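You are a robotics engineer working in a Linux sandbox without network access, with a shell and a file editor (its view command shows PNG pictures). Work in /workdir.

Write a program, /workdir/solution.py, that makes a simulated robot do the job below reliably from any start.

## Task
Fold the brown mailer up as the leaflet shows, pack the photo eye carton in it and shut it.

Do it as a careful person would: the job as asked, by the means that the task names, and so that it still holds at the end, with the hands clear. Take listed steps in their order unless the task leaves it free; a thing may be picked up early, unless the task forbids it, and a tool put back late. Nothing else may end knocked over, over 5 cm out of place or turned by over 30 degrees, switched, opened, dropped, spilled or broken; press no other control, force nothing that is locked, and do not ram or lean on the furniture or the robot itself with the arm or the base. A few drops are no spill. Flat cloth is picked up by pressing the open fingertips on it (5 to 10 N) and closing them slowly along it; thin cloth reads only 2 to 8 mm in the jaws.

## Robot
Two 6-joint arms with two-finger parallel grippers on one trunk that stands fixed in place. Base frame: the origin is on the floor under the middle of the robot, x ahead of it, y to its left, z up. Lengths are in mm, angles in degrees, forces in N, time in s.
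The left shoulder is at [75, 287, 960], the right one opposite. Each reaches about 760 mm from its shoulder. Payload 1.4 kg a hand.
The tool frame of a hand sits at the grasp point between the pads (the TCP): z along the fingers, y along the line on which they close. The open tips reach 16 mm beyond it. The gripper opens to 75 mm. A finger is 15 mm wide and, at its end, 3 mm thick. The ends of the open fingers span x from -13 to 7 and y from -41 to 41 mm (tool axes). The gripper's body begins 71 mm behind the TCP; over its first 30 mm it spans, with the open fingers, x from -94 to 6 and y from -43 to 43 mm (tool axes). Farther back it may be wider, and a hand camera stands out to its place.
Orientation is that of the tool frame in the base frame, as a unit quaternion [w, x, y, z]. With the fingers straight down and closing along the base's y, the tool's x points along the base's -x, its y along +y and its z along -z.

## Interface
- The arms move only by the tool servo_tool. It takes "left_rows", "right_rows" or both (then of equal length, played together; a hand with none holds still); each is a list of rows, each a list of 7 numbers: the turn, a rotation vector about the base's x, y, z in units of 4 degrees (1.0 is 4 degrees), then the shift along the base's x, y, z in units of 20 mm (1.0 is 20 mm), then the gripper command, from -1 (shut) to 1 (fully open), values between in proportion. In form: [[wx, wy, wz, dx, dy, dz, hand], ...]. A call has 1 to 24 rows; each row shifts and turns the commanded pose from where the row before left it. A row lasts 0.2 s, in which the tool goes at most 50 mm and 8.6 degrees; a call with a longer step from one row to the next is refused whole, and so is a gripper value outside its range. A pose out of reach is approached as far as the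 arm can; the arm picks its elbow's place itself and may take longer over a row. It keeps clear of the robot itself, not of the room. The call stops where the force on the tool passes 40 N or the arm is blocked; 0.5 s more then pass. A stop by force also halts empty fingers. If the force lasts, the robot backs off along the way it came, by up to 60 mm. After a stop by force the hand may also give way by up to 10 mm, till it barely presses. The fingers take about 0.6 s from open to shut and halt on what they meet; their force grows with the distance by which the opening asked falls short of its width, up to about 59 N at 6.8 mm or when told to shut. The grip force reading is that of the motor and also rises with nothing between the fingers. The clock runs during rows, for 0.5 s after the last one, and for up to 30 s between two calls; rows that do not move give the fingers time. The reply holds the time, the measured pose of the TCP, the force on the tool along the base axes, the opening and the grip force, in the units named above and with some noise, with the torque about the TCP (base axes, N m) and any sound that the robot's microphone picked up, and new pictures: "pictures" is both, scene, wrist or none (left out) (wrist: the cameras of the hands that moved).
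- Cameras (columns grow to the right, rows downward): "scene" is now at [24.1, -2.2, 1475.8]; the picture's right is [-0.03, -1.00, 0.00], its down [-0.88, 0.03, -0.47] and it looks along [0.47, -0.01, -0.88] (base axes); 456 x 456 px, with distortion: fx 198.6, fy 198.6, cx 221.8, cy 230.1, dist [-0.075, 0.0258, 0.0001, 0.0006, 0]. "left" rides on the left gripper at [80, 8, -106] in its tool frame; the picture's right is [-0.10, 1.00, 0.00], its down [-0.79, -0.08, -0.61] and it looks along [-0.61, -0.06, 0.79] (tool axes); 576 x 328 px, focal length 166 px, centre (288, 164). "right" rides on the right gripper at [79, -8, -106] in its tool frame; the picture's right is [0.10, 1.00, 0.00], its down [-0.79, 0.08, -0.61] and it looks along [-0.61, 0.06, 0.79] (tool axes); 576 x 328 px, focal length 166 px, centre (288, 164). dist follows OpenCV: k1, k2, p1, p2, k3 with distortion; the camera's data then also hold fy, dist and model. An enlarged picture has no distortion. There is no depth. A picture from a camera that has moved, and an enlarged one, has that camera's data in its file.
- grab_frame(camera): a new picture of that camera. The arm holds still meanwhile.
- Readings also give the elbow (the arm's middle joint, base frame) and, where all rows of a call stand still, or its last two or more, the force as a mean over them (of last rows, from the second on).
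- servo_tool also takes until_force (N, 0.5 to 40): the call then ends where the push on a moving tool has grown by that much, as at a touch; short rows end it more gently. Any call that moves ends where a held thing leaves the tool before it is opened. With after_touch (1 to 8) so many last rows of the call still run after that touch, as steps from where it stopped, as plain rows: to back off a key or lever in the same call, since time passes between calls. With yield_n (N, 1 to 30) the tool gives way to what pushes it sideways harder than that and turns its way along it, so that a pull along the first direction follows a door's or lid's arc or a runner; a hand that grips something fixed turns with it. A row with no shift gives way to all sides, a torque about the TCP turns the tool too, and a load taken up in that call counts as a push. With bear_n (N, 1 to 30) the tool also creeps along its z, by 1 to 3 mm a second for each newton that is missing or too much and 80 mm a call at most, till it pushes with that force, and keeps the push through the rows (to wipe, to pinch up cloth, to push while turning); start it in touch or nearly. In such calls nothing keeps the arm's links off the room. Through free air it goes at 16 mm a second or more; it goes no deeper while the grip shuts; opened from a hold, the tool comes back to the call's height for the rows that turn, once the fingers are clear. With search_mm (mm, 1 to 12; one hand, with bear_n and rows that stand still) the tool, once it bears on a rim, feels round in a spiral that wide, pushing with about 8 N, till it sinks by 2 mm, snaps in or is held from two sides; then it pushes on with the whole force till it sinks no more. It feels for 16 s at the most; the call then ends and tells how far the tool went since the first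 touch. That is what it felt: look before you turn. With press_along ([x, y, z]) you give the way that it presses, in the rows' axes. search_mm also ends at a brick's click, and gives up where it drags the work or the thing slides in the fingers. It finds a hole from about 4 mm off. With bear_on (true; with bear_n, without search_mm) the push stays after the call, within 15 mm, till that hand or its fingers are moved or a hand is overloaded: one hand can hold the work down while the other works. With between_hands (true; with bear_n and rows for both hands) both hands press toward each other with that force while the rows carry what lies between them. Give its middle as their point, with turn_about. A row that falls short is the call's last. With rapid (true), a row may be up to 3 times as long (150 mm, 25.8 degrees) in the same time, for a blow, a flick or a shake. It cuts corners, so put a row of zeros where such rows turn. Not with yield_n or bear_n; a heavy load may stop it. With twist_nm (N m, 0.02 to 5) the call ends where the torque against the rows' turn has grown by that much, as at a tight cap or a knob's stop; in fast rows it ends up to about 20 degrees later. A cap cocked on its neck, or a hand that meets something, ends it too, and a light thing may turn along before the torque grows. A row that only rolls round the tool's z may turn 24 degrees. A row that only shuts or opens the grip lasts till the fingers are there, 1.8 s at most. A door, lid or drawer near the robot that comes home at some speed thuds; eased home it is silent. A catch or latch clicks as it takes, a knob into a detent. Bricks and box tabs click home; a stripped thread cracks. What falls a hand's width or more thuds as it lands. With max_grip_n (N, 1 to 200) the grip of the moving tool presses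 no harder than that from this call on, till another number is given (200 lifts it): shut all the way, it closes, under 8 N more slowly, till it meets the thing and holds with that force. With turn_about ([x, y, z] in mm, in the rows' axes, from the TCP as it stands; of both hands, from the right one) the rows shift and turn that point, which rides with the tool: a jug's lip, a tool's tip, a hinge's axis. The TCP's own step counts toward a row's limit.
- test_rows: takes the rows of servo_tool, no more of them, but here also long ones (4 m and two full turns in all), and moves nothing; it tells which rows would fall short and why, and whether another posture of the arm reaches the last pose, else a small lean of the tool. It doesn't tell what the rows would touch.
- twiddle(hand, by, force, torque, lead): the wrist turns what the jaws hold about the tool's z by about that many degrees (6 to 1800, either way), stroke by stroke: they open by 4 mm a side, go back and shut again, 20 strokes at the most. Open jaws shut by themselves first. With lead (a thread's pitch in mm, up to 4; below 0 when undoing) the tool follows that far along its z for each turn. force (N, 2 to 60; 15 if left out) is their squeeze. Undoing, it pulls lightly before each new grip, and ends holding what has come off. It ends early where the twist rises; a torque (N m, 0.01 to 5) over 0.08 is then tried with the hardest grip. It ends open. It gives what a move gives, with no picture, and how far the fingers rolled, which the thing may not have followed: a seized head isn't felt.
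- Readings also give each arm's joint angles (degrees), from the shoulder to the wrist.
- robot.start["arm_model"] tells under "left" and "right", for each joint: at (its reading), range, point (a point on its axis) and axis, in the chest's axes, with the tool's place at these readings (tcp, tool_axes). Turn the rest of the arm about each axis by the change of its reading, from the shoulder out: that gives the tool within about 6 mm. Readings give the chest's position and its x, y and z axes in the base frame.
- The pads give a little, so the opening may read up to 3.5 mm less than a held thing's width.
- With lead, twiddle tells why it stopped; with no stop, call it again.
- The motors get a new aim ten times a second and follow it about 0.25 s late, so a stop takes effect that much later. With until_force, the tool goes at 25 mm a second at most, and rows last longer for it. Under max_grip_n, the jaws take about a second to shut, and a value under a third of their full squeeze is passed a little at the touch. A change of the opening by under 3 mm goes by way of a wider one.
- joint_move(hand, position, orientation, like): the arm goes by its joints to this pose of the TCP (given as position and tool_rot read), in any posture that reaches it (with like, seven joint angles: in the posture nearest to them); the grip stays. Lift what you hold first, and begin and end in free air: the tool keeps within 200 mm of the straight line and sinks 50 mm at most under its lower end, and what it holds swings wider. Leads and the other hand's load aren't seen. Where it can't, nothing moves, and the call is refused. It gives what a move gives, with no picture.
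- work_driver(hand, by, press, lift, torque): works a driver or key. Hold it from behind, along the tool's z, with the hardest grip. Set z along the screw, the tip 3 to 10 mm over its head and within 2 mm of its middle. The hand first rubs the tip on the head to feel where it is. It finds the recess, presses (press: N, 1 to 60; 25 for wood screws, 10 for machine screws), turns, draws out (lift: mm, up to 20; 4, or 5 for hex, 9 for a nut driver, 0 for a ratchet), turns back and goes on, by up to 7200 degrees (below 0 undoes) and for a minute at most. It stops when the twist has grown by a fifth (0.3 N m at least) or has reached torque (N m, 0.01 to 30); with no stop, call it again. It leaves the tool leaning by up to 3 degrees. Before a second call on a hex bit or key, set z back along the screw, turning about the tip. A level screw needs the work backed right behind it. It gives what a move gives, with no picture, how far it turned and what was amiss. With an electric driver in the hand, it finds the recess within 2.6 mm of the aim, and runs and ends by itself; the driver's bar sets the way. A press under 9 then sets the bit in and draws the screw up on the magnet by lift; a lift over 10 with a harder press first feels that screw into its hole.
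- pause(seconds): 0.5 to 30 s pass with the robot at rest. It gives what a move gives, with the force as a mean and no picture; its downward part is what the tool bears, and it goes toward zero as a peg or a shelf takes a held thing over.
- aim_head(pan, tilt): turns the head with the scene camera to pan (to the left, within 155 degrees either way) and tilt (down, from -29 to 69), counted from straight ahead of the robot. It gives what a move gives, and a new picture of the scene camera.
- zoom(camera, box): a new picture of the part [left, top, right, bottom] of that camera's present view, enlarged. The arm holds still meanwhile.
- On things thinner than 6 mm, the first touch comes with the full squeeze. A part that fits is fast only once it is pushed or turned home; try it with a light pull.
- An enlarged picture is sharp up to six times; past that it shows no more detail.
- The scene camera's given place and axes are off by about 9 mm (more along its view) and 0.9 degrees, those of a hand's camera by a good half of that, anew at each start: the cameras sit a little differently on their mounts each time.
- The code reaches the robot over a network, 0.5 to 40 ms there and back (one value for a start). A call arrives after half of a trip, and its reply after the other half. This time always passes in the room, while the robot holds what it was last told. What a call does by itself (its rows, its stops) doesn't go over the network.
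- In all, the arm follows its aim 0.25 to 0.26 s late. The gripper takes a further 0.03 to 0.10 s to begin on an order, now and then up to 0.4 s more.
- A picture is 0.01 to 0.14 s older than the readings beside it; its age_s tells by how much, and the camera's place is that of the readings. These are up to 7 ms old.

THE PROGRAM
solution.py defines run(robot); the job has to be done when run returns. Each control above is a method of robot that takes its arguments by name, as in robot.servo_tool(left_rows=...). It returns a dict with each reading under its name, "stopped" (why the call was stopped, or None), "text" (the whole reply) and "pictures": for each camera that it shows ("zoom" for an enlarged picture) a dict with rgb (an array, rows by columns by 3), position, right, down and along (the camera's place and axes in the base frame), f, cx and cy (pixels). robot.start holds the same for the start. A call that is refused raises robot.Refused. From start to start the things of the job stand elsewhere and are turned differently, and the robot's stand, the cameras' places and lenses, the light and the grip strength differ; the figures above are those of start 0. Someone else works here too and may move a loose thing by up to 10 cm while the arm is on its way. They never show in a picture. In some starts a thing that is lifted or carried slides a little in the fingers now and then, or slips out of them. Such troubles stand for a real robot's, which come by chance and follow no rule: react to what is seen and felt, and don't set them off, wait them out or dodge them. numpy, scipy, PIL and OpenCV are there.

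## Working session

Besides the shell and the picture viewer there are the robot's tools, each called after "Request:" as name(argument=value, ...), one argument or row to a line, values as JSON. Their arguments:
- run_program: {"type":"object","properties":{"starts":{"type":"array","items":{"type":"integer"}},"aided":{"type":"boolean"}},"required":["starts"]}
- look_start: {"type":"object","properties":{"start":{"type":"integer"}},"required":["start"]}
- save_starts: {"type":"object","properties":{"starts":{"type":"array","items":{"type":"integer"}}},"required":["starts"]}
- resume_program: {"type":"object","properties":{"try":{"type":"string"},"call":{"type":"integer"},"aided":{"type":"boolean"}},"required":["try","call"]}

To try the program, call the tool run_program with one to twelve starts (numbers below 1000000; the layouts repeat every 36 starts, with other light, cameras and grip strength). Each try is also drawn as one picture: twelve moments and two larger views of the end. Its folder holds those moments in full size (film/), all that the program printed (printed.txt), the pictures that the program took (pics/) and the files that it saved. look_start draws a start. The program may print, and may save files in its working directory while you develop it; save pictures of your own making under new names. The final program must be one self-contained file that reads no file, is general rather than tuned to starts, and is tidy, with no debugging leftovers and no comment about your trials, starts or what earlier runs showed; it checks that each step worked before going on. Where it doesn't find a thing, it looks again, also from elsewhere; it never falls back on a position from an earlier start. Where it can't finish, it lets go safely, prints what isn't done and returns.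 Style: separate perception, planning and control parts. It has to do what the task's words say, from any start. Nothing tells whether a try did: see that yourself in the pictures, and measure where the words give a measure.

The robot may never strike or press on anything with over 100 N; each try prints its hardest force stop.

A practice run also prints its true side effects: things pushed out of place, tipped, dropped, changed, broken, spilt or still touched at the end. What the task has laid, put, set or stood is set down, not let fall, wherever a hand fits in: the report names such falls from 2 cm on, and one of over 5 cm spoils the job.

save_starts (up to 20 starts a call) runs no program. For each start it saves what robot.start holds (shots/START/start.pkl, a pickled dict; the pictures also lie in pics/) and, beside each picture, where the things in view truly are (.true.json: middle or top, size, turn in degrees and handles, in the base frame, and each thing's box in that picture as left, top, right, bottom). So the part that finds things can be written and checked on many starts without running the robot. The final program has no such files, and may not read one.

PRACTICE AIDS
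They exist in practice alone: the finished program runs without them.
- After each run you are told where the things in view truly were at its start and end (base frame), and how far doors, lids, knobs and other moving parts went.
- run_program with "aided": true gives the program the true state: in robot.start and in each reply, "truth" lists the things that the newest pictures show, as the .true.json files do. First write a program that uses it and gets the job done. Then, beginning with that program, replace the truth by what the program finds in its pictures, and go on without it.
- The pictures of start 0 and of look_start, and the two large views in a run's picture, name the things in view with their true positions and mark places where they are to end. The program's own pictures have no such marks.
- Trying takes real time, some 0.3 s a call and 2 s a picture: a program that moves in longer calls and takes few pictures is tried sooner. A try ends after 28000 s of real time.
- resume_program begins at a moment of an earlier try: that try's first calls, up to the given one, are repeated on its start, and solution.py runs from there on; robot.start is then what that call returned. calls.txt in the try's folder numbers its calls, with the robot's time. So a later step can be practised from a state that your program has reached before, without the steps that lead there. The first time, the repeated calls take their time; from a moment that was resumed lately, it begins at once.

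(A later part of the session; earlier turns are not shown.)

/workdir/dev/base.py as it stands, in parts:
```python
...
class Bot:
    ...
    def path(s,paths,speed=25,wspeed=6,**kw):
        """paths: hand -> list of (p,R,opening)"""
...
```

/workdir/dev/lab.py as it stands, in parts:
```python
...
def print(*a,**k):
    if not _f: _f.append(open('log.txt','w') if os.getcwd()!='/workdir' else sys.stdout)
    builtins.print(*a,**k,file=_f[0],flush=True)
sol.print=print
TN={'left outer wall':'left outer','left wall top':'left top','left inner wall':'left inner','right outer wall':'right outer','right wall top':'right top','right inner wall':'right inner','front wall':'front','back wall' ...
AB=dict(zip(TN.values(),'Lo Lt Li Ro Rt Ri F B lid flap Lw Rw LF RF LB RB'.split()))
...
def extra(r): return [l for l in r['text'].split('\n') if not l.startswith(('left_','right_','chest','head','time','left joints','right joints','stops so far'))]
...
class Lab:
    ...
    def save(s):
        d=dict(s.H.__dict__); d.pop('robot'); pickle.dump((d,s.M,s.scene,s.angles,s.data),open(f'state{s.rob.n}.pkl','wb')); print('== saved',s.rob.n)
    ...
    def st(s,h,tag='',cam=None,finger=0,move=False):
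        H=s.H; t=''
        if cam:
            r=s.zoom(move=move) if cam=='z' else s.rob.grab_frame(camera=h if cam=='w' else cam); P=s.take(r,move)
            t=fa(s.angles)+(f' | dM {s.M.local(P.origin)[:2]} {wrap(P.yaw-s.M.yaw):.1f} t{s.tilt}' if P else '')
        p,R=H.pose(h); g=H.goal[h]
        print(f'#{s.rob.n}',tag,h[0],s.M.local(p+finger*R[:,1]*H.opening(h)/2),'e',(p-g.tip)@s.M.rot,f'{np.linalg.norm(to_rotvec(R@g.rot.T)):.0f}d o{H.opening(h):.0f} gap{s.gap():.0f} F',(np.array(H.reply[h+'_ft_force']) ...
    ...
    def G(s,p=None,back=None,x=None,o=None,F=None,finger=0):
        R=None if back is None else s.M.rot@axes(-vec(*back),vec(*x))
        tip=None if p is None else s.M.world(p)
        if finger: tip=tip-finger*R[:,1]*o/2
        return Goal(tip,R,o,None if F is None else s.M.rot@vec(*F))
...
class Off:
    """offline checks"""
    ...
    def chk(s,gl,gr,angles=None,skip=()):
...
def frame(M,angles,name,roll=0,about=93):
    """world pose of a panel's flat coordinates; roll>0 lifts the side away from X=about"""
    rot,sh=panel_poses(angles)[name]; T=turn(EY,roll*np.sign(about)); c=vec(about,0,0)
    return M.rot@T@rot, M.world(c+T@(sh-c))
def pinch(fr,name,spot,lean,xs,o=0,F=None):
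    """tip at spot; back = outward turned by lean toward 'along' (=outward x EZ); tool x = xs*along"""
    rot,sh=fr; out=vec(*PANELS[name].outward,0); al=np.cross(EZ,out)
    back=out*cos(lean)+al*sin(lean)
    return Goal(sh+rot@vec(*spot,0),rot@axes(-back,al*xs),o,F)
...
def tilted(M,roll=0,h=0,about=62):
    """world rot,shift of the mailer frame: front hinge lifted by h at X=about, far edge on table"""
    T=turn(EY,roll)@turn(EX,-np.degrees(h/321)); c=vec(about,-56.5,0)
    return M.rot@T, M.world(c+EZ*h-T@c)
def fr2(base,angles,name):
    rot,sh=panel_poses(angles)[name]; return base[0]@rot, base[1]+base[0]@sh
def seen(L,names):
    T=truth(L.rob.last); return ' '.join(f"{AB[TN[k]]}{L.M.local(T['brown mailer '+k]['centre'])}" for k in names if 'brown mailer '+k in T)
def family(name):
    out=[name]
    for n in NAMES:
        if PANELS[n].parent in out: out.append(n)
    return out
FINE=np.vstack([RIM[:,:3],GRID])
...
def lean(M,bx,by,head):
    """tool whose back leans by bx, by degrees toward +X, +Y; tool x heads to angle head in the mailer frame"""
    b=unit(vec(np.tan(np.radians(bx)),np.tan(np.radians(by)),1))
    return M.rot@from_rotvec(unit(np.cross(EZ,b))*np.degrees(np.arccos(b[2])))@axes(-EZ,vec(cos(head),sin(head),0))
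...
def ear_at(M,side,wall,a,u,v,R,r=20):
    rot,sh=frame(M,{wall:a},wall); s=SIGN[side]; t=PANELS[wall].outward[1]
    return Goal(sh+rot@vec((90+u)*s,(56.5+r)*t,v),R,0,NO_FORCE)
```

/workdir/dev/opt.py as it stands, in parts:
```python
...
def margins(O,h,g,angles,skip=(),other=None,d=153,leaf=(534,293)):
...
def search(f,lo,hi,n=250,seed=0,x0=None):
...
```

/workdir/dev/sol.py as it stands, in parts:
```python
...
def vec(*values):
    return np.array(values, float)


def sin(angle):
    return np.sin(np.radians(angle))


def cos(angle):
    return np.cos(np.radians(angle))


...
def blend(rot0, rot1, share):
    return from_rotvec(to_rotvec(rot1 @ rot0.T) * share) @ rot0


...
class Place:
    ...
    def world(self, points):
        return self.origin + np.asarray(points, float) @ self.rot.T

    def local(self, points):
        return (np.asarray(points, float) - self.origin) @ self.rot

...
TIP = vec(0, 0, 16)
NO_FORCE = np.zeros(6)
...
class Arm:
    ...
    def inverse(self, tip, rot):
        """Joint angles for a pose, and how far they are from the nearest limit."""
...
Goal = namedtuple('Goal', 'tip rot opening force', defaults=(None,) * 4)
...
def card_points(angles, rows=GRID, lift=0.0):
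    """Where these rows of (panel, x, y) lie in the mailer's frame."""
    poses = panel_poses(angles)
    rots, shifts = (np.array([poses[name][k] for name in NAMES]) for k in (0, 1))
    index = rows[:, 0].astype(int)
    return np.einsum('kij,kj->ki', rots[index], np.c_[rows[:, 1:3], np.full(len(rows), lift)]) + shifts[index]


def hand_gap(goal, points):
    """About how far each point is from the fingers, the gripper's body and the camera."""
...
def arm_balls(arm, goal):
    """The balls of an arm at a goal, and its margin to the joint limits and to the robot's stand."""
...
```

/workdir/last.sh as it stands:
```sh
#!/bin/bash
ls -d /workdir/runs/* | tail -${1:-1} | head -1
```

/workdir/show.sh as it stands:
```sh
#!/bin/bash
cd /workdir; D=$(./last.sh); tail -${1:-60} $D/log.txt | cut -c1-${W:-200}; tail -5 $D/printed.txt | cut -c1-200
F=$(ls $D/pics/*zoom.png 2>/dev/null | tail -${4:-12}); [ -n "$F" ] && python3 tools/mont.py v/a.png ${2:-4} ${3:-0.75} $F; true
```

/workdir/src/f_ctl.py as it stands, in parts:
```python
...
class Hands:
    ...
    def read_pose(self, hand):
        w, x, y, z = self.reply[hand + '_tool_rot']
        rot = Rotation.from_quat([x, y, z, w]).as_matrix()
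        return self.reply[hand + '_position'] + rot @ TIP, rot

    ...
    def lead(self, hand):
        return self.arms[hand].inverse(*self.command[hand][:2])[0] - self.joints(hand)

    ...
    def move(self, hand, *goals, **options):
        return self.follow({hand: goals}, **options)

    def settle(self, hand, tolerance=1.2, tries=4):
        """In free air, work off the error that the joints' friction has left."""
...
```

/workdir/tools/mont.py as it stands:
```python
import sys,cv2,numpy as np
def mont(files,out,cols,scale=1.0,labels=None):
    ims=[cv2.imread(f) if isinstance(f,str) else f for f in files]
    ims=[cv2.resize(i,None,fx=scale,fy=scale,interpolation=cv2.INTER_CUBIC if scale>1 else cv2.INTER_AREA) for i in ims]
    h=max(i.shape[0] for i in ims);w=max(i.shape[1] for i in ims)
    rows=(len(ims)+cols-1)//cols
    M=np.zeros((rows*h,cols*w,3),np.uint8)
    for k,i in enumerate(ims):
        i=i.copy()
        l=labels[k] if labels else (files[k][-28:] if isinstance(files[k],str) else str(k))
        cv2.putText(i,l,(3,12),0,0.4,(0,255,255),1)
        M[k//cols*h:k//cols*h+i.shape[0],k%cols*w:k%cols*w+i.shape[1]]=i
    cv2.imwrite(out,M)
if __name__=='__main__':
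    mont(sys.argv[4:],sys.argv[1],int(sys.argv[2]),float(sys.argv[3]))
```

Request:
resume_program(
  try="runs/054_start14",
  call=146,
  aided=true,
)

```text
start 14: the program ran to its end; ended at 229 s after 23 calls; force stops 0; side effects: mailer front is still touched; picture: runs/055_start14/film.png
truly, at the start (base frame, mm): brown mailer middle [382.0, 86.0, 731.0], turned -81.0 degrees; photo eye carton middle [549.0, -175.0, 743.0], turned 117.0 degrees; brown mailer inside top [386.0, 86.0, 733.0], turned -81.0 degrees; brown mailer left front ear middle [283.0, 185.0, 731.0], turned to -0.0 degrees (shut 90.0, open 0.0); brown mailer front wall middle [301.0, 72.0, 731.0], turned to 0.0 degrees (shut 90.0, open 0.0); brown mailer left outer wall middle [363.0, 204.0, 731.0], turned to -0.0 degrees (shut 90.0, open 0.0); brown mailer left wall top middle [358.0, 233.0, 731.0], turned to 0.0 degrees (shut 90.0, open 0.0); brown mailer left inner wall middle [353.0, 262.0, 731.0], turned to 0.0 degrees (shut 90.0, open 0.0); brown mailer left back ear middle [444.0, 212.0, 731.0], turned to 0.0 degrees (shut 90.0, open 0.0); brown mailer back wall middle [465.0, 99.0, 731.0], turned to -0.0 degrees (shut 90.0, open 0.0); brown mailer right front ear middle [321.0, -41.0, 731.0], turned to -0.0 degrees (shut 90.0, open 0.0); brown mailer right outer wall middle [402.0, -33.0, 731.0], turned to -0.0 degrees (shut 90.0, open 0.0); brown mailer left lid wing middle [529.0, 212.0, 731.0], turned to 0.0 degrees (shut 90.0, open 0.0); brown mailer right wall top middle [407.0, -62.0, 731.0], turned to 0.0 degrees (shut 90.0, open 0.0); brown mailer right back ear middle [482.0, -14.0, 731.0], turned to 0.0 degrees (shut 90.0, open 0.0); brown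 mailer lid middle [545.0, 112.0, 731.0], turned to -0.0 degrees (shut 90.0, open 0.0)
truly, at the end (base frame, mm): brown mailer middle [386.0, 30.0, 732.0], turned -67.0 degrees; photo eye carton middle [550.0, -179.0, 743.0], turned 119.0 degrees; brown mailer inside top [389.0, 31.0, 734.0], turned -67.0 degrees; brown mailer right front ear middle [379.0, -98.0, 756.0], turned to 0.0 degrees (shut 90.0, open 0.0); brown mailer front wall middle [335.0, 8.0, 758.0], turned to 92.4 degrees (shut 90.0, open 0.0); brown mailer right outer wall middle [432.0, -81.0, 732.0], turned to 1.3 degrees (shut 90.0, open 0.0); brown mailer right wall top middle [444.0, -109.0, 732.0], turned to 0.6 degrees (shut 90.0, open 0.0); brown mailer right back ear middle [490.0, -51.0, 755.0], turned to -1.2 degrees (shut 90.0, open 0.0); brown mailer right inner wall middle [455.0, -136.0, 733.0], turned to 0.0 degrees (shut 90.0, open 0.0); brown mailer back wall middle [445.0, 54.0, 758.0], turned to 72.3 degrees (shut 90.0, open 0.0); brown mailer left inner wall middle [317.0, 195.0, 733.0], turned to -0.0 degrees (shut 90.0, open 0.0); brown mailer left front ear middle [323.0, 101.0, 757.0], turned to 88.9 degrees (shut 90.0, open 0.0); brown mailer right lid wing middle [507.0, -30.0, 836.0], turned to 0.3 degrees (shut 90.0, open 0.0); brown mailer left wall top middle [328.0, 168.0, 733.0], turned to 0.2 degrees (shut 90.0, open 0.0); brown mailer lid middle [467.0, 63.0, 835.0], turned to 1.2 degrees (shut 90.0, open 0.0); brown mailer left lid wing middle [418.0, 144.0, 841.0], turned to 52.6 degrees (shut 90.0, open 0.0)
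truly, parts that move: brown mailer left front ear turns from 90 (shut) to 0 (open) degrees: -0 at the start, -0 to 172 on the way, 88.9 at the end; brown mailer front wall turns from 90 (shut) to 0 (open) degrees: 0 at the start, 0 to 92.5 on the way, 92.4 at the end; brown mailer left outer wall turns from 90 (shut) to 0 (open) degrees: -0 at the start, -0.1 to -0 on the way, -0.1 at the end; brown mailer left wall top turns from 90 (shut) to 0 (open) degrees: 0 at the start, 0 to 0.2 on the way, 0.2 at the end; brown mailer left inner wall turns from 90 (shut) to 0 (open) degrees: 0 at the start, 0 to 0 on the way, -0 at the end; brown mailer left back ear turns from 90 (shut) to 0 (open) degrees: 0 at the start, -1 to 5.5 on the way, 5.4 at the end; brown mailer back wall turns from 90 (shut) to 0 (open) degrees: -0 at the start, -0 to 95.4 on the way, 72.3 at the end; brown mailer right front ear turns from 90 (shut) to 0 (open) degrees: -0 at the start, -0 to 0.1 on the way, 0 at the end
```

```bash
cd /workdir; rm -f v/a.png; W=260 ./show.sh 30 3 0.7 6
```

```text
#147 start l [-122.1   -9.7   97.3] e [-3.8  7.   7.6] 3d o0 gap86 F [ 0. -0. -3.] B=59 LF=89 F=92 | dM [0. 0.] 0.0 t0
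#159  behind l:lim54,st95 r:lim21,st101 l [-123.9   82.3   19.7] e [-1.9  2.6  4.5] 2d o0 gap159 F [ 2.  3. -2.] B=59 LF=89 F=92 | dM [0. 0.] 0.0 t0
#161 45 l:lim46,st80 r:lim21,st101 l [-116.5   32.1   34.5] e [-12.5  -3.    1.8] 4d o0 gap98 F [ 1.  3. -2.] B=88 Lw=66 LF=89 LB=6 F=92 | dM [9.7 4.1] -2.4 t0
   #162 ! None the left forearm leant on something, up to 11 N
#163 90 l:lim56,st78 r:lim21,st101 l [-103.3   36.8   47.9] e [-25.3  11.2  12.2] 6d o0 gap67 F [-13.   0.   2.] Ro=2 B=95 Lw=88 LF=89 LB=6 F=92 | dM [21.4 12.9] -6.6 t3
   #164 ! None the left forearm leant on something, up to 11 N
#165 over l:lim31,st66 r:lim21,st101 l [-61.2  66.7  25.9] e [-9.2  3.7  2. ] 4d o0 gap63 F [-4. -3.  2.] Ro=2 B=86 Lw=102 LF=89 LB=5 F=92 lid=3 | dM [18.7  9.1] -3.9 t1
#167 off l:lim45,st81 r:lim21,st101 l [-125.1   63.4   98.8] e [-0.1  6.4  7. ] 2d o0 gap115 F [ 0. -2. -3.] B=72 Lw=53 LF=89 LB=5 F=92 lid=3 | dM [17.2  7.3] -2.7 t1
#169 away l:lim28,st15 r:lim21,st101 l [-220.9    7.1  127.1] e [-0.9  7.1  7.1] 2d o0 gap189 F [2. 1. 1.] B=72 Lw=53 LF=89 LB=5 F=92 | dM [17.1  7.4] -2.6 t0
== saved 169
```

View /workdir/v/a.png

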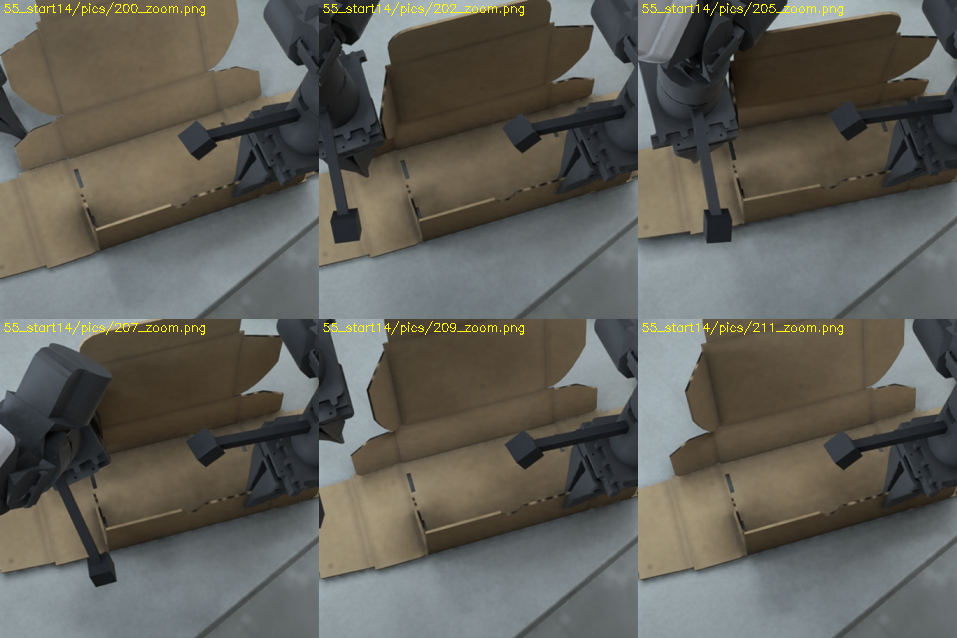

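```bash
cd /workdir; cat >> dev/opt.py <<'E'
def between(goals,n=4):
    out=[goals[0]]
    for a,b in zip(goals,goals[1:]):
        out+=[Goal(a.tip+(b.tip-a.tip)*s,blend(a.rot,b.rot,s),a.opening+(b.opening-a.opening)*s,b.force) for s in np.arange(1,n+1)/n]
    return out
E
cat > /tmp/o.py <<'E'
import sys; sys.path.insert(0,'/workdir/dev')
from opt import *
O=Off(372,45,-65); ang={'front':90,'back':66}
gr=pinch(frame(O.M,ang,'front'),'front',[62.1,-82.2],15,-1); B=arm_balls(O.arms['right'],gr._replace(force=NO_FORCE))
E=lambda u,v,o,r=22,a=62: ear_at(O.M,'left','back',a,u,v,lean(O.M,*o),r)
way=[E(40,-14,(-48,15,195),26),E(40,10,(-48,5,195),20,85),E(32,28,(-48,-8,195),20,85),E(12,40,(-42,-18,190),20,80),E(-12,42,(-38,-22,180),20,75),E(-32,30,(-40,-23,165),20,70),E(-38,14,(-42,-23,155),20,65)]
for g in between(way,2):
    print(O.M.local(g.tip).round(),[margins(O,'left',g,{**ang,'back':a},['left back ear','back','floor','left outer'],B)[3].round() for a in (62,75,90)],margins(O,'left',g,ang,['floor'],B).round())
E
time python3 /tmp/o.py
```

```text
[-130.   81.   18.] [np.float64(1.0), np.float64(5.0), np.float64(18.0)] [ 40. 112.  88.   1.  18. 171.]
[-130.   65.   20.] [np.float64(5.0), np.float64(2.0), np.float64(10.0)] [ 42. 118. 104.  -3.  20. 156.]
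[-130.   48.   22.] [np.float64(17.0), np.float64(6.0), np.float64(2.0)] [ 34. 110. 121.  10.  21. 142.]
[-126.   39.   23.] [np.float64(19.0), np.float64(7.0), np.float64(1.0)] [ 27.  85. 134.  12.  22. 128.]
[-122.   30.   24.] [np.float64(22.0), np.float64(15.0), np.float64(1.0)] [ 21.  65. 147.  13.  22. 116.]
[-112.   25.   26.] [np.float64(30.0), np.float64(19.0), np.float64(2.0)] [ 19.  53. 162.  14.  33.  94.]
[-102.   21.   28.] [np.float64(36.0), np.float64(29.0), np.float64(3.0)] [ 19.  43. 177.  15.  38.  73.]
[-90.  21.  30.] [np.float64(29.0), np.float64(29.0), np.float64(10.0)] [ 21.  45. 184.  17.  44.  56.]
[-78.  21.  32.] [np.float64(23.0), np.float64(23.0), np.float64(13.0)] [ 24.  46. 191.  22.  50.  41.]
[-68.  28.  31.] [np.float64(23.0), np.float64(23.0), np.float64(7.0)] [ 25.  49. 182.  23.  50.  38.]
[-58.  35.  31.] [np.float64(25.0), np.float64(20.0), np.float64(4.0)] [ 26.  53. 175.  20.  51.  38.]
[-55.  44.  28.] [np.float64(27.0), np.float64(15.0), np.float64(-2.0)] [ 27.  57. 164.  13.  49.  44.]
[-52.  52.  26.] [np.float64(18.0), np.float64(10.0), np.float64(-7.0)] [ 27.  57. 153.   7.  48.  47.]
real	0m1.169s
user	0m1.042s
sys	0m0.159s
```

```bash
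cd /workdir; cat > solution.py <<'E'
import sys; sys.path.insert(0,'/workdir/dev')
from lab import *
def run(robot):
    L=Lab(robot,'054',146); H=L.H; G=L.G; spot=[62.1,-82.2]; h='left'
    L.st(h,'start','z',move=True)
    E=lambda u,v,o,r=22,a=60: ear_at(L.M,'left','back',a,u,v,lean(L.M,*o),r)
    o1=(-50,15,195)
    H.move(h,G((-170,0,130)),Goal(L.M.world((-190,70,90)),lean(L.M,*o1)),E(80,-14,o1,36),E(62,-14,o1,28),speed=20); H.settle(h,2); H.move(h,E(41,-14,o1,26),speed=10); H.settle(h,2); L.st(h,' behind '+L.chk(),'z')
    H.move(h,E(41,10,(-50,5,195),18,85),speed=8); L.st(h,'10 '+L.chk(),'z')
    H.move(h,E(36,28,(-50,-8,195),18,85),E(14,40,(-44,-18,190),18,80),speed=8); L.st(h,'45 '+L.chk(),'z')
    H.move(h,E(-12,42,(-38,-22,180),18,75),speed=8); L.st(h,'90 '+L.chk(),'z')
    H.move(h,E(-32,30,(-40,-23,165),18,70),E(-38,12,(-42,-23,155),18,65),E(-38,2,(-42,-23,155),18,65),speed=8); L.st(h,'over '+L.chk(),'z')
    H.move(h,E(-32,30,(-40,-23,165),22,70),E(-8,42,(-38,-20,180),25,70),E(20,42,(-38,-15,190),30,70),E(45,42,(-38,-10,200),70,70),speed=12); L.st(h,'off '+L.chk(),'z')
    L.save()
E
```

```text
(no output)
```

Request:
resume_program(
  try="runs/054_start14",
  call=146,
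  aided=true,
)

```text
start 14: the program ran to its end; ended at 225 s after 22 calls; force stops 0; side effects: mailer front is still touched; picture: runs/056_start14/film.png
truly, at the start (base frame, mm): brown mailer middle [382.0, 86.0, 731.0], turned -81.0 degrees; photo eye carton middle [549.0, -175.0, 743.0], turned 117.0 degrees; brown mailer inside top [386.0, 86.0, 733.0], turned -81.0 degrees; brown mailer left front ear middle [283.0, 185.0, 731.0], turned to -0.0 degrees (shut 90.0, open 0.0); brown mailer front wall middle [301.0, 72.0, 731.0], turned to 0.0 degrees (shut 90.0, open 0.0); brown mailer left outer wall middle [363.0, 204.0, 731.0], turned to -0.0 degrees (shut 90.0, open 0.0); brown mailer left wall top middle [358.0, 233.0, 731.0], turned to 0.0 degrees (shut 90.0, open 0.0); brown mailer left inner wall middle [353.0, 262.0, 731.0], turned to 0.0 degrees (shut 90.0, open 0.0); brown mailer left back ear middle [444.0, 212.0, 731.0], turned to 0.0 degrees (shut 90.0, open 0.0); brown mailer back wall middle [465.0, 99.0, 731.0], turned to -0.0 degrees (shut 90.0, open 0.0); brown mailer right front ear middle [321.0, -41.0, 731.0], turned to -0.0 degrees (shut 90.0, open 0.0); brown mailer right outer wall middle [402.0, -33.0, 731.0], turned to -0.0 degrees (shut 90.0, open 0.0); brown mailer left lid wing middle [529.0, 212.0, 731.0], turned to 0.0 degrees (shut 90.0, open 0.0); brown mailer right wall top middle [407.0, -62.0, 731.0], turned to 0.0 degrees (shut 90.0, open 0.0); brown mailer right back ear middle [482.0, -14.0, 731.0], turned to 0.0 degrees (shut 90.0, open 0.0); brown mailer lid middle [545.0, 112.0, 731.0], turned to -0.0 degrees (shut 90.0, open 0.0)
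truly, at the end (base frame, mm): brown mailer middle [376.0, 34.0, 736.0], turned -65.0 degrees; photo eye carton middle [563.0, -195.0, 743.0], turned 129.0 degrees; brown mailer inside top [379.0, 35.0, 737.0], turned -65.0 degrees; brown mailer right front ear middle [375.0, -95.0, 756.0], turned to 0.1 degrees (shut 90.0, open 0.0); brown mailer left lid wing middle [386.0, 145.0, 847.0], turned to 11.1 degrees (shut 90.0, open 0.0); brown mailer front wall middle [326.0, 9.0, 762.0], turned to 92.2 degrees (shut 90.0, open 0.0); brown mailer left back ear middle [378.0, 159.0, 767.0], turned to 13.7 degrees (shut 90.0, open 0.0); brown mailer right outer wall middle [427.0, -75.0, 731.0], turned to 2.5 degrees (shut 90.0, open 0.0); brown mailer left wall top middle [312.0, 169.0, 742.0], turned to 1.3 degrees (shut 90.0, open 0.0); brown mailer left inner wall middle [299.0, 195.0, 744.0], turned to 1.3 degrees (shut 90.0, open 0.0); brown mailer right wall top middle [440.0, -102.0, 731.0], turned to 0.6 degrees (shut 90.0, open 0.0); brown mailer left outer wall middle [324.0, 142.0, 741.0], turned to -0.7 degrees (shut 90.0, open 0.0); brown mailer left front ear middle [310.0, 101.0, 764.0], turned to 88.8 degrees (shut 90.0, open 0.0); brown mailer right back ear middle [481.0, -44.0, 755.0], turned to 0.0 degrees (shut 90.0, open 0.0); brown mailer right inner wall middle [453.0, -128.0, 732.0], turned to 0.1 degrees (shut 90.0, open 0.0); brown mailer back wall middle [432.0, 59.0, 762.0], turned to 78.1 degrees (shut 90.0, open 0.0)
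truly, parts that move: brown mailer left front ear turns from 90 (shut) to 0 (open) degrees: -0 at the start, -0 to 88.9 on the way, 88.8 at the end; brown mailer front wall turns from 90 (shut) to 0 (open) degrees: 0 at the start, 0 to 92.5 on the way, 92.2 at the end; brown mailer left outer wall turns from 90 (shut) to 0 (open) degrees: -0 at the start, -7.7 to -0 on the way, -0.7 at the end; brown mailer left wall top turns from 90 (shut) to 0 (open) degrees: 0 at the start, 0 to 4.2 on the way, 1.3 at the end; brown mailer left inner wall turns from 90 (shut) to 0 (open) degrees: 0 at the start, 0 to 1.8 on the way, 1.3 at the end; brown mailer left back ear turns from 90 (shut) to 0 (open) degrees: 0 at the start, -0.9 to 33.7 on the way, 13.7 at the end; brown mailer back wall turns from 90 (shut) to 0 (open) degrees: -0 at the start, -0 to 97.3 on the way, 78.1 at the end; brown mailer right front ear turns from 90 (shut) to 0 (open) degrees: -0 at the start, -0 to 0.1 on the way, 0.1 at the end
```

```bash
cd /workdir; rm -f v/a.png; W=260 ./show.sh 30 3 0.7 6
```

```text
#147 start l [-122.1   -9.7   97.3] e [-3.8  7.   7.6] 3d o0 gap86 F [ 0. -0. -3.] B=59 LF=89 F=92 | dM [0. 0.] 0.0 t0
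#158  behind l:lim38,st113 r:lim21,st101 l [-132.6   84.8   21.3] e [-1.6  3.2  4.3] 2d o0 gap167 F [-1. -4.  2.] B=59 LF=89 F=92 | dM [0. 0.] 0.0 t0
#160 10 l:lim30,st99 r:lim21,st101 l [-132.4   56.6   27.2] e [-1.4  8.4  6.8] 3d o0 gap139 F [ 0.  4. -2.] B=77 LF=89 LB=14 F=92 | dM [-0.1 -0.2] 0.3 t0
#162 45 l:lim16,st30 r:lim21,st101 l [-122.1   32.8   26.6] e [-18.1  12.6   0.5] 6d o0 gap93 F [-7.  4. -2.] Lo=-2 B=97 Lw=20 LF=89 LB=33 F=92 | dM [ 8.2 -0.4] -0.6 t1
#164 90 l:lim22,st37 r:lim21,st101 l [-117.3   33.2   25.1] e [-39.3  12.6  -4.6] 10d o0 gap79 F [-20.   0.   8.] Lo=-8 Lt=4 Li=2 Ro=2 B=97 Lw=29 LF=89 LB=34 F=92 lid=14 | dM [24.6  8.3] -5.3 t2
#166 over l:lim27,st58 r:lim21,st101 l [-97.3  95.4  24.5] e [-45.3  33.1   5.8] 13d o0 gap93 F [-18.  -3.  12.] B=97 Lw=13 LF=89 LB=14 F=92 lid=56 | dM [45.5 16. ] -8.0 t0
#168 off l:lim28,st77 r:lim21,st101 l [-134.7   54.1   91. ] e [ 0.3 13.1  9.4] 4d o0 gap114 F [ 1.  0. -3.] Ro=2 B=78 Lw=11 LF=89 LB=14 F=92 lid=56 | dM [9.3 0. ] 0.0 t3
== saved 168
```

View /workdir/v/a.png

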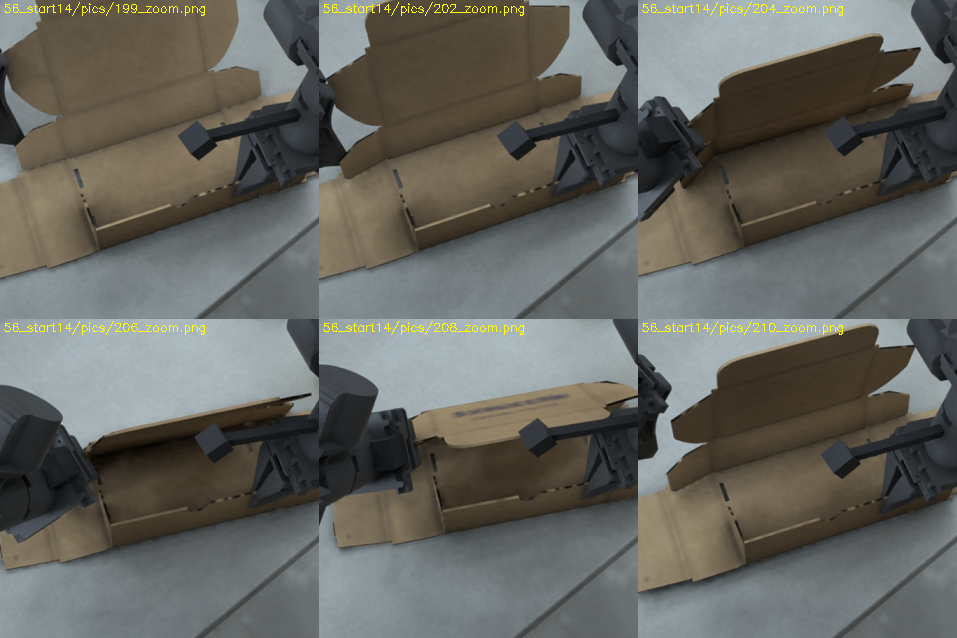

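```bash
cd /workdir
cat >> dev/lab.py <<'E'
def resync(L,h):
    H=L.H; t,R,o=H.command[h]; x,y,z,w=Rotation.from_matrix(R).as_quat(); a=H.read_pose(h)[0]; q=H.arms[h].inverse(t,R)[0]
    H.reply=H.robot.joint_move(hand=h,position=list(map(float,t-R@TIP)),orientation=[float(v) for v in(w,x,y,z)],like=[float(v) for v in np.insert(q,2,0)])
    print('resync',h,(H.read_pose(h)[0]-a)@L.M.rot,H.lead(h),extra(H.reply))
def grip(M,angles,name,spot,ang,xs,o=0,F=NO_FORCE,base=None):
    """back vector lies in the panel, turned by ang from its outward direction toward +z x outward"""
    return pinch(frame(M,angles,name) if base is None else fr2(base,angles,name),name,spot,ang,xs,o,F)
E
cat > /tmp/o.py <<'E'
import sys; sys.path.insert(0,'/workdir/dev')
from opt import *
O=Off(372,45,-65); ang={'front':90,'back':66}
gr=pinch(frame(O.M,ang,'front'),'front',[62.1,-82.2],15,-1); B=arm_balls(O.arms['right'],gr._replace(force=NO_FORCE))
for a in (65,75):
  for tl in (-40,-46):
    for e in (0,30,60,90,110):
        A={**ang,'back':a,'left back ear':e}; g=grip(O.M,A,'left back ear',(-124,79),tl,1,o=30 if e==0 else 3)
        print(a,tl,e,(O.M.rot.T@g.rot[:,2]*10).round(),(O.M.rot.T@g.rot[:,0]*10).round(),margins(O,'left',g,A,['left back ear','floor','left outer'],B).round())
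E
time python3 /tmp/o.py
```

```text
65 -40 0 [ 8. -3. -6.] [-6. -3. -7.] [ 33. 109.  83.  10.   8. 168.]
65 -40 30 [ 7.  1. -7.] [-6. -6. -6.] [ 33.  88. 149.   4.  49. 137.]
65 -40 60 [ 4.  3. -9.] [-3. -8. -5.] [ 33.  60. 184.  18.  75. 101.]
65 -40 90 [ 0.  4. -9.] [-0. -9. -4.] [ 50.  79. 203.  28.  80.  60.]
65 -40 110 [-3.  4. -9.] [ 2. -9. -4.] [ 40. 111. 206.  14.  77.  26.]
65 -46 0 [ 7. -3. -7.] [-7. -3. -6.] [ 38. 108.  91.   1.  23. 160.]
65 -46 30 [ 6.  0. -8.] [-6. -6. -5.] [ 40.  96. 149.  -5.  63. 134.]
65 -46 60 [ 3.  2. -9.] [-4. -9. -4.] [ 39.  69. 177.   8.  72. 101.]
65 -46 90 [ 0.  3. -9.] [-0. -9. -3.] [ 54.  87. 198.  18.  77.  67.]
65 -46 110 [-2.  3. -9.] [ 2. -9. -3.] [ 43. 111. 201.   6.  74.  17.]
75 -40 0 [ 8. -2. -6.] [-6. -2. -7.] [ 38. 117.  93.  10.  13. 152.]
75 -40 30 [ 7.  2. -7.] [-6. -5. -7.] [ 24.  74. 161.   4.  38. 121.]
75 -40 60 [ 4.  5. -8.] [-3. -7. -6.] [ 25.  46. 194.  18.  57.  91.]
75 -40 90 [ 0.  6. -8.] [-0. -8. -6.] [ 44.  63. 208.  28.  66.  24.]
75 -40 110 [-3.  5. -8.] [ 2. -8. -6.] [ 34.  99. 211.  14.  62.  -2.]
75 -46 0 [ 7. -2. -7.] [-7. -2. -7.] [ 43. 118. 100.   1.  28. 143.]
75 -46 30 [ 6.  1. -8.] [-6. -5. -6.] [ 30.  82. 163.  -5.  53. 117.]
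75 -46 60 [ 3.  4. -9.] [-4. -8. -5.] [ 31.  52. 193.   8.  72.  92.]
75 -46 90 [ 0.  5. -9.] [-0. -9. -5.] [ 47.  69. 206.  18.  77.  41.]
75 -46 110 [-2.  4. -9.] [ 2. -8. -5.] [ 37. 104. 209.   6.  75.  20.]
real	0m0.778s
user	0m0.701s
sys	0m0.117s
```

```bash
cd /workdir; cat > solution.py <<'E'
import sys; sys.path.insert(0,'/workdir/dev')
from lab import *
def run(robot):
    L=Lab(robot,'054',146); H=L.H; G=L.G; h='left'; ear='left back ear'
    resync(L,h); L.st(h,'start','z',move=True)
    K=lambda a,e,o,u=34,r=23: grip(L.M,{'back':a,ear:e},ear,(-90-u,56.5+r),-41,1,o)
    H.move(h,G((-170,0,130)),K(60,0,30,100,90),K(60,0,30,70,35),speed=20); H.settle(h,2); H.move(h,K(60,0,30),speed=10); H.settle(h,2); L.st(h,' around '+L.chk(),'z')
    H.move(h,K(62,0,0),Goal(),Goal()); L.st(h,'pinched '+L.chk())
    H.move(h,*[K(66,e,0) for e in (10,25,40,55)],speed=8); L.st(h,'55 '+L.chk(),'z')
    H.move(h,*[K(66,e,0) for e in (70,85,100)],speed=8); L.st(h,'100 '+L.chk(),'z')
    H.move(h,K(66,75,0),K(66,55,0),K(66,52,25),K(66,50,25,75,50),speed=10); L.st(h,'let go '+L.chk(),'z')
    E=lambda u,v,o,r=20,a=66: ear_at(L.M,'left','back',a,u,v,lean(L.M,*o),r)
    H.move(h,E(80,30,(-40,-18,190),40),E(60,22,(-40,-18,190)),E(28,30,(-40,-20,190)),E(-5,40,(-38,-22,180)),E(-30,30,(-40,-23,165)),E(-38,12,(-42,-23,155)),E(-38,2,(-42,-23,155)),speed=8); L.st(h,'over '+L.chk(),'z')
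    H.move(h,E(-32,30,(-40,-23,165),22),E(-8,42,(-38,-20,180),25),E(20,42,(-38,-15,190),30),E(45,42,(-38,-10,200),70),speed=12); L.st(h,'off '+L.chk(),'z')
    L.save()
E
```

```text
(no output)
```

Request:
resume_program(
  try="runs/054_start14",
  call=146,
  aided=true,
)

```text
start 14: the program ran to its end; ended at 233 s after 21 calls; force stops 0; side effects: mailer front is still touched; picture: runs/057_start14/film.png
truly, at the start (base frame, mm): brown mailer middle [382.0, 86.0, 731.0], turned -81.0 degrees; photo eye carton middle [549.0, -175.0, 743.0], turned 117.0 degrees; brown mailer inside top [386.0, 86.0, 733.0], turned -81.0 degrees; brown mailer left front ear middle [283.0, 185.0, 731.0], turned to -0.0 degrees (shut 90.0, open 0.0); brown mailer front wall middle [301.0, 72.0, 731.0], turned to 0.0 degrees (shut 90.0, open 0.0); brown mailer left outer wall middle [363.0, 204.0, 731.0], turned to -0.0 degrees (shut 90.0, open 0.0); brown mailer left wall top middle [358.0, 233.0, 731.0], turned to 0.0 degrees (shut 90.0, open 0.0); brown mailer left inner wall middle [353.0, 262.0, 731.0], turned to 0.0 degrees (shut 90.0, open 0.0); brown mailer left back ear middle [444.0, 212.0, 731.0], turned to 0.0 degrees (shut 90.0, open 0.0); brown mailer back wall middle [465.0, 99.0, 731.0], turned to -0.0 degrees (shut 90.0, open 0.0); brown mailer right front ear middle [321.0, -41.0, 731.0], turned to -0.0 degrees (shut 90.0, open 0.0); brown mailer right outer wall middle [402.0, -33.0, 731.0], turned to -0.0 degrees (shut 90.0, open 0.0); brown mailer left lid wing middle [529.0, 212.0, 731.0], turned to 0.0 degrees (shut 90.0, open 0.0); brown mailer right wall top middle [407.0, -62.0, 731.0], turned to 0.0 degrees (shut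 90.0, open 0.0); brown mailer right back ear middle [482.0, -14.0, 731.0], turned to 0.0 degrees (shut 90.0, open 0.0); brown mailer lid middle [545.0, 112.0, 731.0], turned to -0.0 degrees (shut 90.0, open 0.0)
truly, at the end (base frame, mm): brown mailer middle [373.0, 43.0, 732.0], turned -65.0 degrees; photo eye carton middle [549.0, -175.0, 743.0], turned 117.0 degrees; brown mailer inside top [377.0, 44.0, 733.0], turned -65.0 degrees; brown mailer right front ear middle [370.0, -85.0, 757.0], turned to 0.1 degrees (shut 90.0, open 0.0); brown mailer front wall middle [323.0, 20.0, 758.0], turned to 92.4 degrees (shut 90.0, open 0.0); brown mailer left lid wing middle [435.0, 177.0, 827.0], turned to 41.1 degrees (shut 90.0, open 0.0); brown mailer left back ear middle [383.0, 146.0, 767.0], turned to 89.3 degrees (shut 90.0, open 0.0); brown mailer right outer wall middle [423.0, -66.0, 732.0], turned to 1.0 degrees (shut 90.0, open 0.0); brown mailer left wall top middle [311.0, 179.0, 732.0], turned to 0.2 degrees (shut 90.0, open 0.0); brown mailer right wall top middle [435.0, -94.0, 732.0], turned to 0.2 degrees (shut 90.0, open 0.0); brown mailer left outer wall middle [323.0, 152.0, 732.0], turned to -0.0 degrees (shut 90.0, open 0.0); brown mailer left inner wall middle [299.0, 206.0, 732.0], turned to -0.0 degrees (shut 90.0, open 0.0); brown mailer left front ear middle [308.0, 112.0, 756.0], turned to 88.9 degrees (shut 90.0, open 0.0); brown mailer right inner wall middle [448.0, -120.0, 733.0], turned to 0.0 degrees (shut 90.0, open 0.0); brown mailer right back ear middle [486.0, -32.0, 751.0], turned to -0.8 degrees (shut 90.0, open 0.0); brown mailer back wall middle [439.0, 73.0, 753.0], turned to 53.2 degrees (shut 90.0, open 0.0)
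truly, parts that move: brown mailer left front ear turns from 90 (shut) to 0 (open) degrees: -0 at the start, -0 to 88.9 on the way, 88.9 at the end; brown mailer front wall turns from 90 (shut) to 0 (open) degrees: 0 at the start, 0 to 92.4 on the way, 92.4 at the end; brown mailer left outer wall turns from 90 (shut) to 0 (open) degrees: -0 at the start, -0.1 to -0 on the way, -0 at the end; brown mailer left wall top turns from 90 (shut) to 0 (open) degrees: 0 at the start, 0 to 0.2 on the way, 0.2 at the end; brown mailer left inner wall turns from 90 (shut) to 0 (open) degrees: 0 at the start, 0 to 0 on the way, -0 at the end; brown mailer left back ear turns from 90 (shut) to 0 (open) degrees: 0 at the start, -0.9 to 172 on the way, 89.3 at the end; brown mailer back wall turns from 90 (shut) to 0 (open) degrees: -0 at the start, -0 to 65.8 on the way, 53.2 at the end; brown mailer right front ear turns from 90 (shut) to 0 (open) degrees: -0 at the start, -0 to 0.1 on the way, 0.1 at the end
```

```bash
cd /workdir; rm -f v/a.png; W=260 ./show.sh 30 3 0.7 6
```

```text
resync left [2.7 0.2 0.1] [ 0.1  1.  -1.   0.8 -0.9 -0.6] []
#148 start l [-119.4   -9.5   97.4] e [-1.1  7.3  7.7] 2d o0 gap85 F [-2. -4. -0.] B=59 LF=89 F=92 | dM [0. 0.] 0.0 t0
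#155  around l:lim32,st105 r:lim21,st101 l [-123.1   68.7   20. ] e [ 0.9  0.7 -1.4] 1d o30 gap167 F [ 1.  3. -3.] B=59 LF=89 F=92 | dM [0. 0.] 0.0 t0
#156 pinched l:lim33,st107 r:lim21,st101 l [-122.6   65.8   20.7] e [ 1.4 -1.4 -1.1] 1d o2 gap164 F [-1.  3.  0.] 
#158 55 l:lim30,st55 r:lim21,st101 l [-109.4   41.8   35.4] e [0.1 1.4 1.6] 1d o2 gap100 F [-2.  1. -4.] B=66 Lw=42 LF=89 LB=54 F=92 | dM [-0.9  0.4] -0.5 t1
#160 100 l:lim48,st91 r:lim21,st101 l [-84.3  40.3  37.8] e [-0.2  5.   1.7] 2d o2 gap36 F [-4. -0.  3.] B=63 Lw=85 LF=89 LB=99 F=92 | dM [-0.5  0.9] -0.8 t1
#162 let go l:lim25,st31 r:lim21,st101 l [-138.1   26.6   70.6] e [0.1 2.3 0. ] 0d o25 gap115 F [ 3.  1. -2.] B=62 Lw=41 LF=89 LB=49 F=92 | dM [-1.3 -0.5] 0.0 t0
#165 over l:lim27,st59 r:lim21,st101 l [-54.2  56.4  16. ] e [-2.2 -6.4 -4.6] 2d o0 gap48 F [-4. -4.  5.] B=54 Lw=41 LF=89 LB=172 F=92 | dM [-0.1  1.6] -1.0 t0
#167 off l:lim29,st82 r:lim21,st101 l [-135.6   54.5   83.1] e [-0.6  7.9  0.6] 1d o0 gap111 F [ 1. -1. -3.] B=53 Lw=41 LF=89 LB=89 F=92 | dM [-0.2  1.4] -0.7 t0
== saved 167
```

View /workdir/v/a.png

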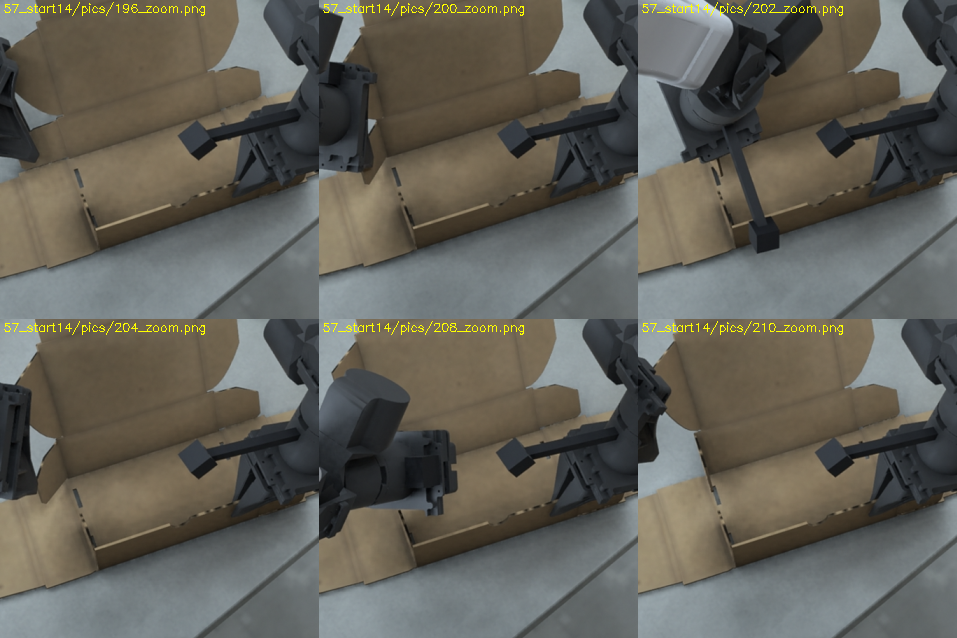

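```bash
cd /workdir
cat > /tmp/o.py <<'E'
import sys; sys.path.insert(0,'/workdir/dev')
from opt import *
O=Off(373,43,-65); ang={'front':90,'back':70,'left front ear':89,'left back ear':89}
gr=pinch(frame(O.M,ang,'front'),'front',[62.1,-82.2],15,-1); B=arm_balls(O.arms['right'],gr._replace(force=NO_FORCE))
side=family('left outer')
for a,t in ((22,0),(55,0),(90,0),(90,45)):
        A={**ang,'left outer':a,'left top':t}
        def f(x):
            R=lean(O.M,*x[:3]); rot,sh=frame(O.M,A,'left inner'); g=Goal(sh+rot@vec(-190,x[3],-8),R,0,NO_FORCE)
            m=margins(O,'left',g,A,side,B); p=O.M.world(card_points(A,FINE[np.isin(FINE[:,0],[NAMES.index(k) for k in side])])); m[3]=min(m[3],hand_gap(g,p).min()*3+12)
            return m
        print(a,t); search(f,(-55,-45,90,-35),(20,50,330,35),150)
A={**ang,'left outer':90,'left top':90,'left inner':90}
for z in (60,18):
  for by in (-20,-10,0):
    g=Goal(O.M.world((-89.5,-10,z)),lean(O.M,0,by,270),70,NO_FORCE); print(z,by,margins(O,'left',g,A,side+['floor'],B).round())
E
time python3 /tmp/o.py
```

```text
22 0
1.3 [ 12.  -7. 312.  20.] [ 34. 105. 162.  12.  67.  80.]
1.3 [  2.  13. 135. -26.] [ 36.  66. 174.  12.  62.  75.]
1.1 [  0.   6. 279.  10.] [ 51.  76. 136.   9.  56. 140.]
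55 0
2.0 [-49.  21. 330.  18.] [ 38. 113.  76.  19.  53. 186.]
2.0 [-48.  18. 283.  12.] [ 38.  65.  95.  20.  67. 180.]
2.0 [-47.  40. 268. -21.] [ 38.  67.  76.  21.  52. 169.]
90 0
2.5 [-39.  17. 312.  12.] [ 44. 126. 154.  25.  95. 126.]
2.5 [-20.   8. 290.  -2.] [ 51.  94. 195.  23. 114. 100.]
2.4 [-41.  19. 318.   3.] [ 41. 126. 151.  23.  90. 123.]
90 45
2.2 [-48.  19. 188.   8.] [ 43. 126. 197.  29.  89.  74.]
2.2 [-51.  16. 190.  13.] [ 40. 123. 192.  26.  81.  80.]
2.1 [-30. -18. 280.  32.] [ 37.  82. 203.  25. 117.  79.]
60 -20 [ 51.  45. 246.  34.  86.  35.]
60 -10 [ 55.  61. 233.  29.  85.  41.]
60 0 [ 48.  80. 214.  13.  80.  50.]
18 -20 [ 48.  45. 222.  24.  44.  22.]
18 -10 [ 54.  61. 208.  18.  43.  52.]
18 0 [ 56.  80. 189.   5.  38.  65.]
real	0m7.506s
user	0m7.407s
sys	0m0.115s
```

```bash
cd /workdir; cat > solution.py <<'E'
import sys; sys.path.insert(0,'/workdir/dev')
from lab import *
def run(robot):
    L=Lab(robot,'057',167); H=L.H; G=L.G; h='left'; ear='left back ear'; spot=[62.1,-82.2]
    L.st(h,'start','z',move=True)
    K=lambda a,o,u=40,r=23,tl=-44: grip(L.M,{'back':a,ear:89},ear,(-90-u,56.5+r),tl,1,o)
    H.move(h,K(53,40,75,65),K(53,40),speed=12); H.move(h,K(53,0),Goal(),Goal(),K(70,0),K(85,0),K(76,0),K(74,40),K(74,40,75,70),speed=8); L.st(h,'wall '+L.chk(),'z')
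    o1=(-48,18,285)
    def S(X,z,o,Y=8,op=0,F=(0,0,0)): return Goal(L.M.world((X,Y,z)),lean(L.M,*o),op,L.M.rot@vec(*F))
    H.move(h,S(-200,110,(-25,10,280)),S(-235,50,o1),S(-228,14,o1),speed=25); H.settle(h,2)
    def P(roll,hh,down=0): return pinch(fr2(tilted(L.M,roll,hh),{'front':90},'front'),'front',spot,15,-1,0,vec(0,0,-down))
    H.move('right',P(0,0),P(5,10),speed=8); L.st('right','lifted '+L.chk(),'z'); print(seen(L,['left inner wall']))
    H.move(h,S(-186,14,o1),S(-186,32,o1),speed=10); H.move('right',P(0,0),P(0,0,8),speed=8); L.st(h,'under '+L.chk(),'z'); L.save()
    def arc(a,rad=94,t=-5): return (-93-rad*cos(a)+t*sin(a),1.5+rad*sin(a)+t*cos(a))
    H.move(h,S(*arc(35),o1),S(*arc(55),(-45,15,285)),S(*arc(75),(-35,10,280)),S(*arc(90),(-22,0,275),0),speed=10); L.st(h,'up '+L.chk(),'z')
    def arc2(a,rad=36,t=-5): return (-93+rad*sin(a)+t*cos(a),54.5+rad*cos(a)-t*sin(a))
    H.move(h,S(*arc2(25),(-15,-5,272),-5),S(*arc2(50),(-8,-10,270),-8),S(*arc2(70),(0,-10,270),-10),speed=8); L.st(h,'70 '+L.chk(),'z'); L.st('right'); L.save()
    o2=(0,-10,270); X,z=arc2(70)
    H.move(h,S(X-35,z,o2,-10,70),S(-90,58,o2,-10,70),speed=6); L.st(h,'flat '+L.chk(),'z')
    H.move(h,S(-90,38,o2,-10,70),speed=6); L.st(h,'38 '+L.chk(),'z')
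    H.move(h,S(-90,18,o2,-10,66),speed=6); L.st(h,'18 '+L.chk(),'z'); L.save()
    H.move(h,S(-90,18,o2,-10,35),Goal()); L.st(h,'35 '+L.chk(),'z')
    H.move(h,S(-90,18,o2,-10,0),Goal(),Goal(),Goal()); L.st(h,'shut '+L.chk(),'z'); L.st('right'); L.save()
E
```

```text
(no output)
```

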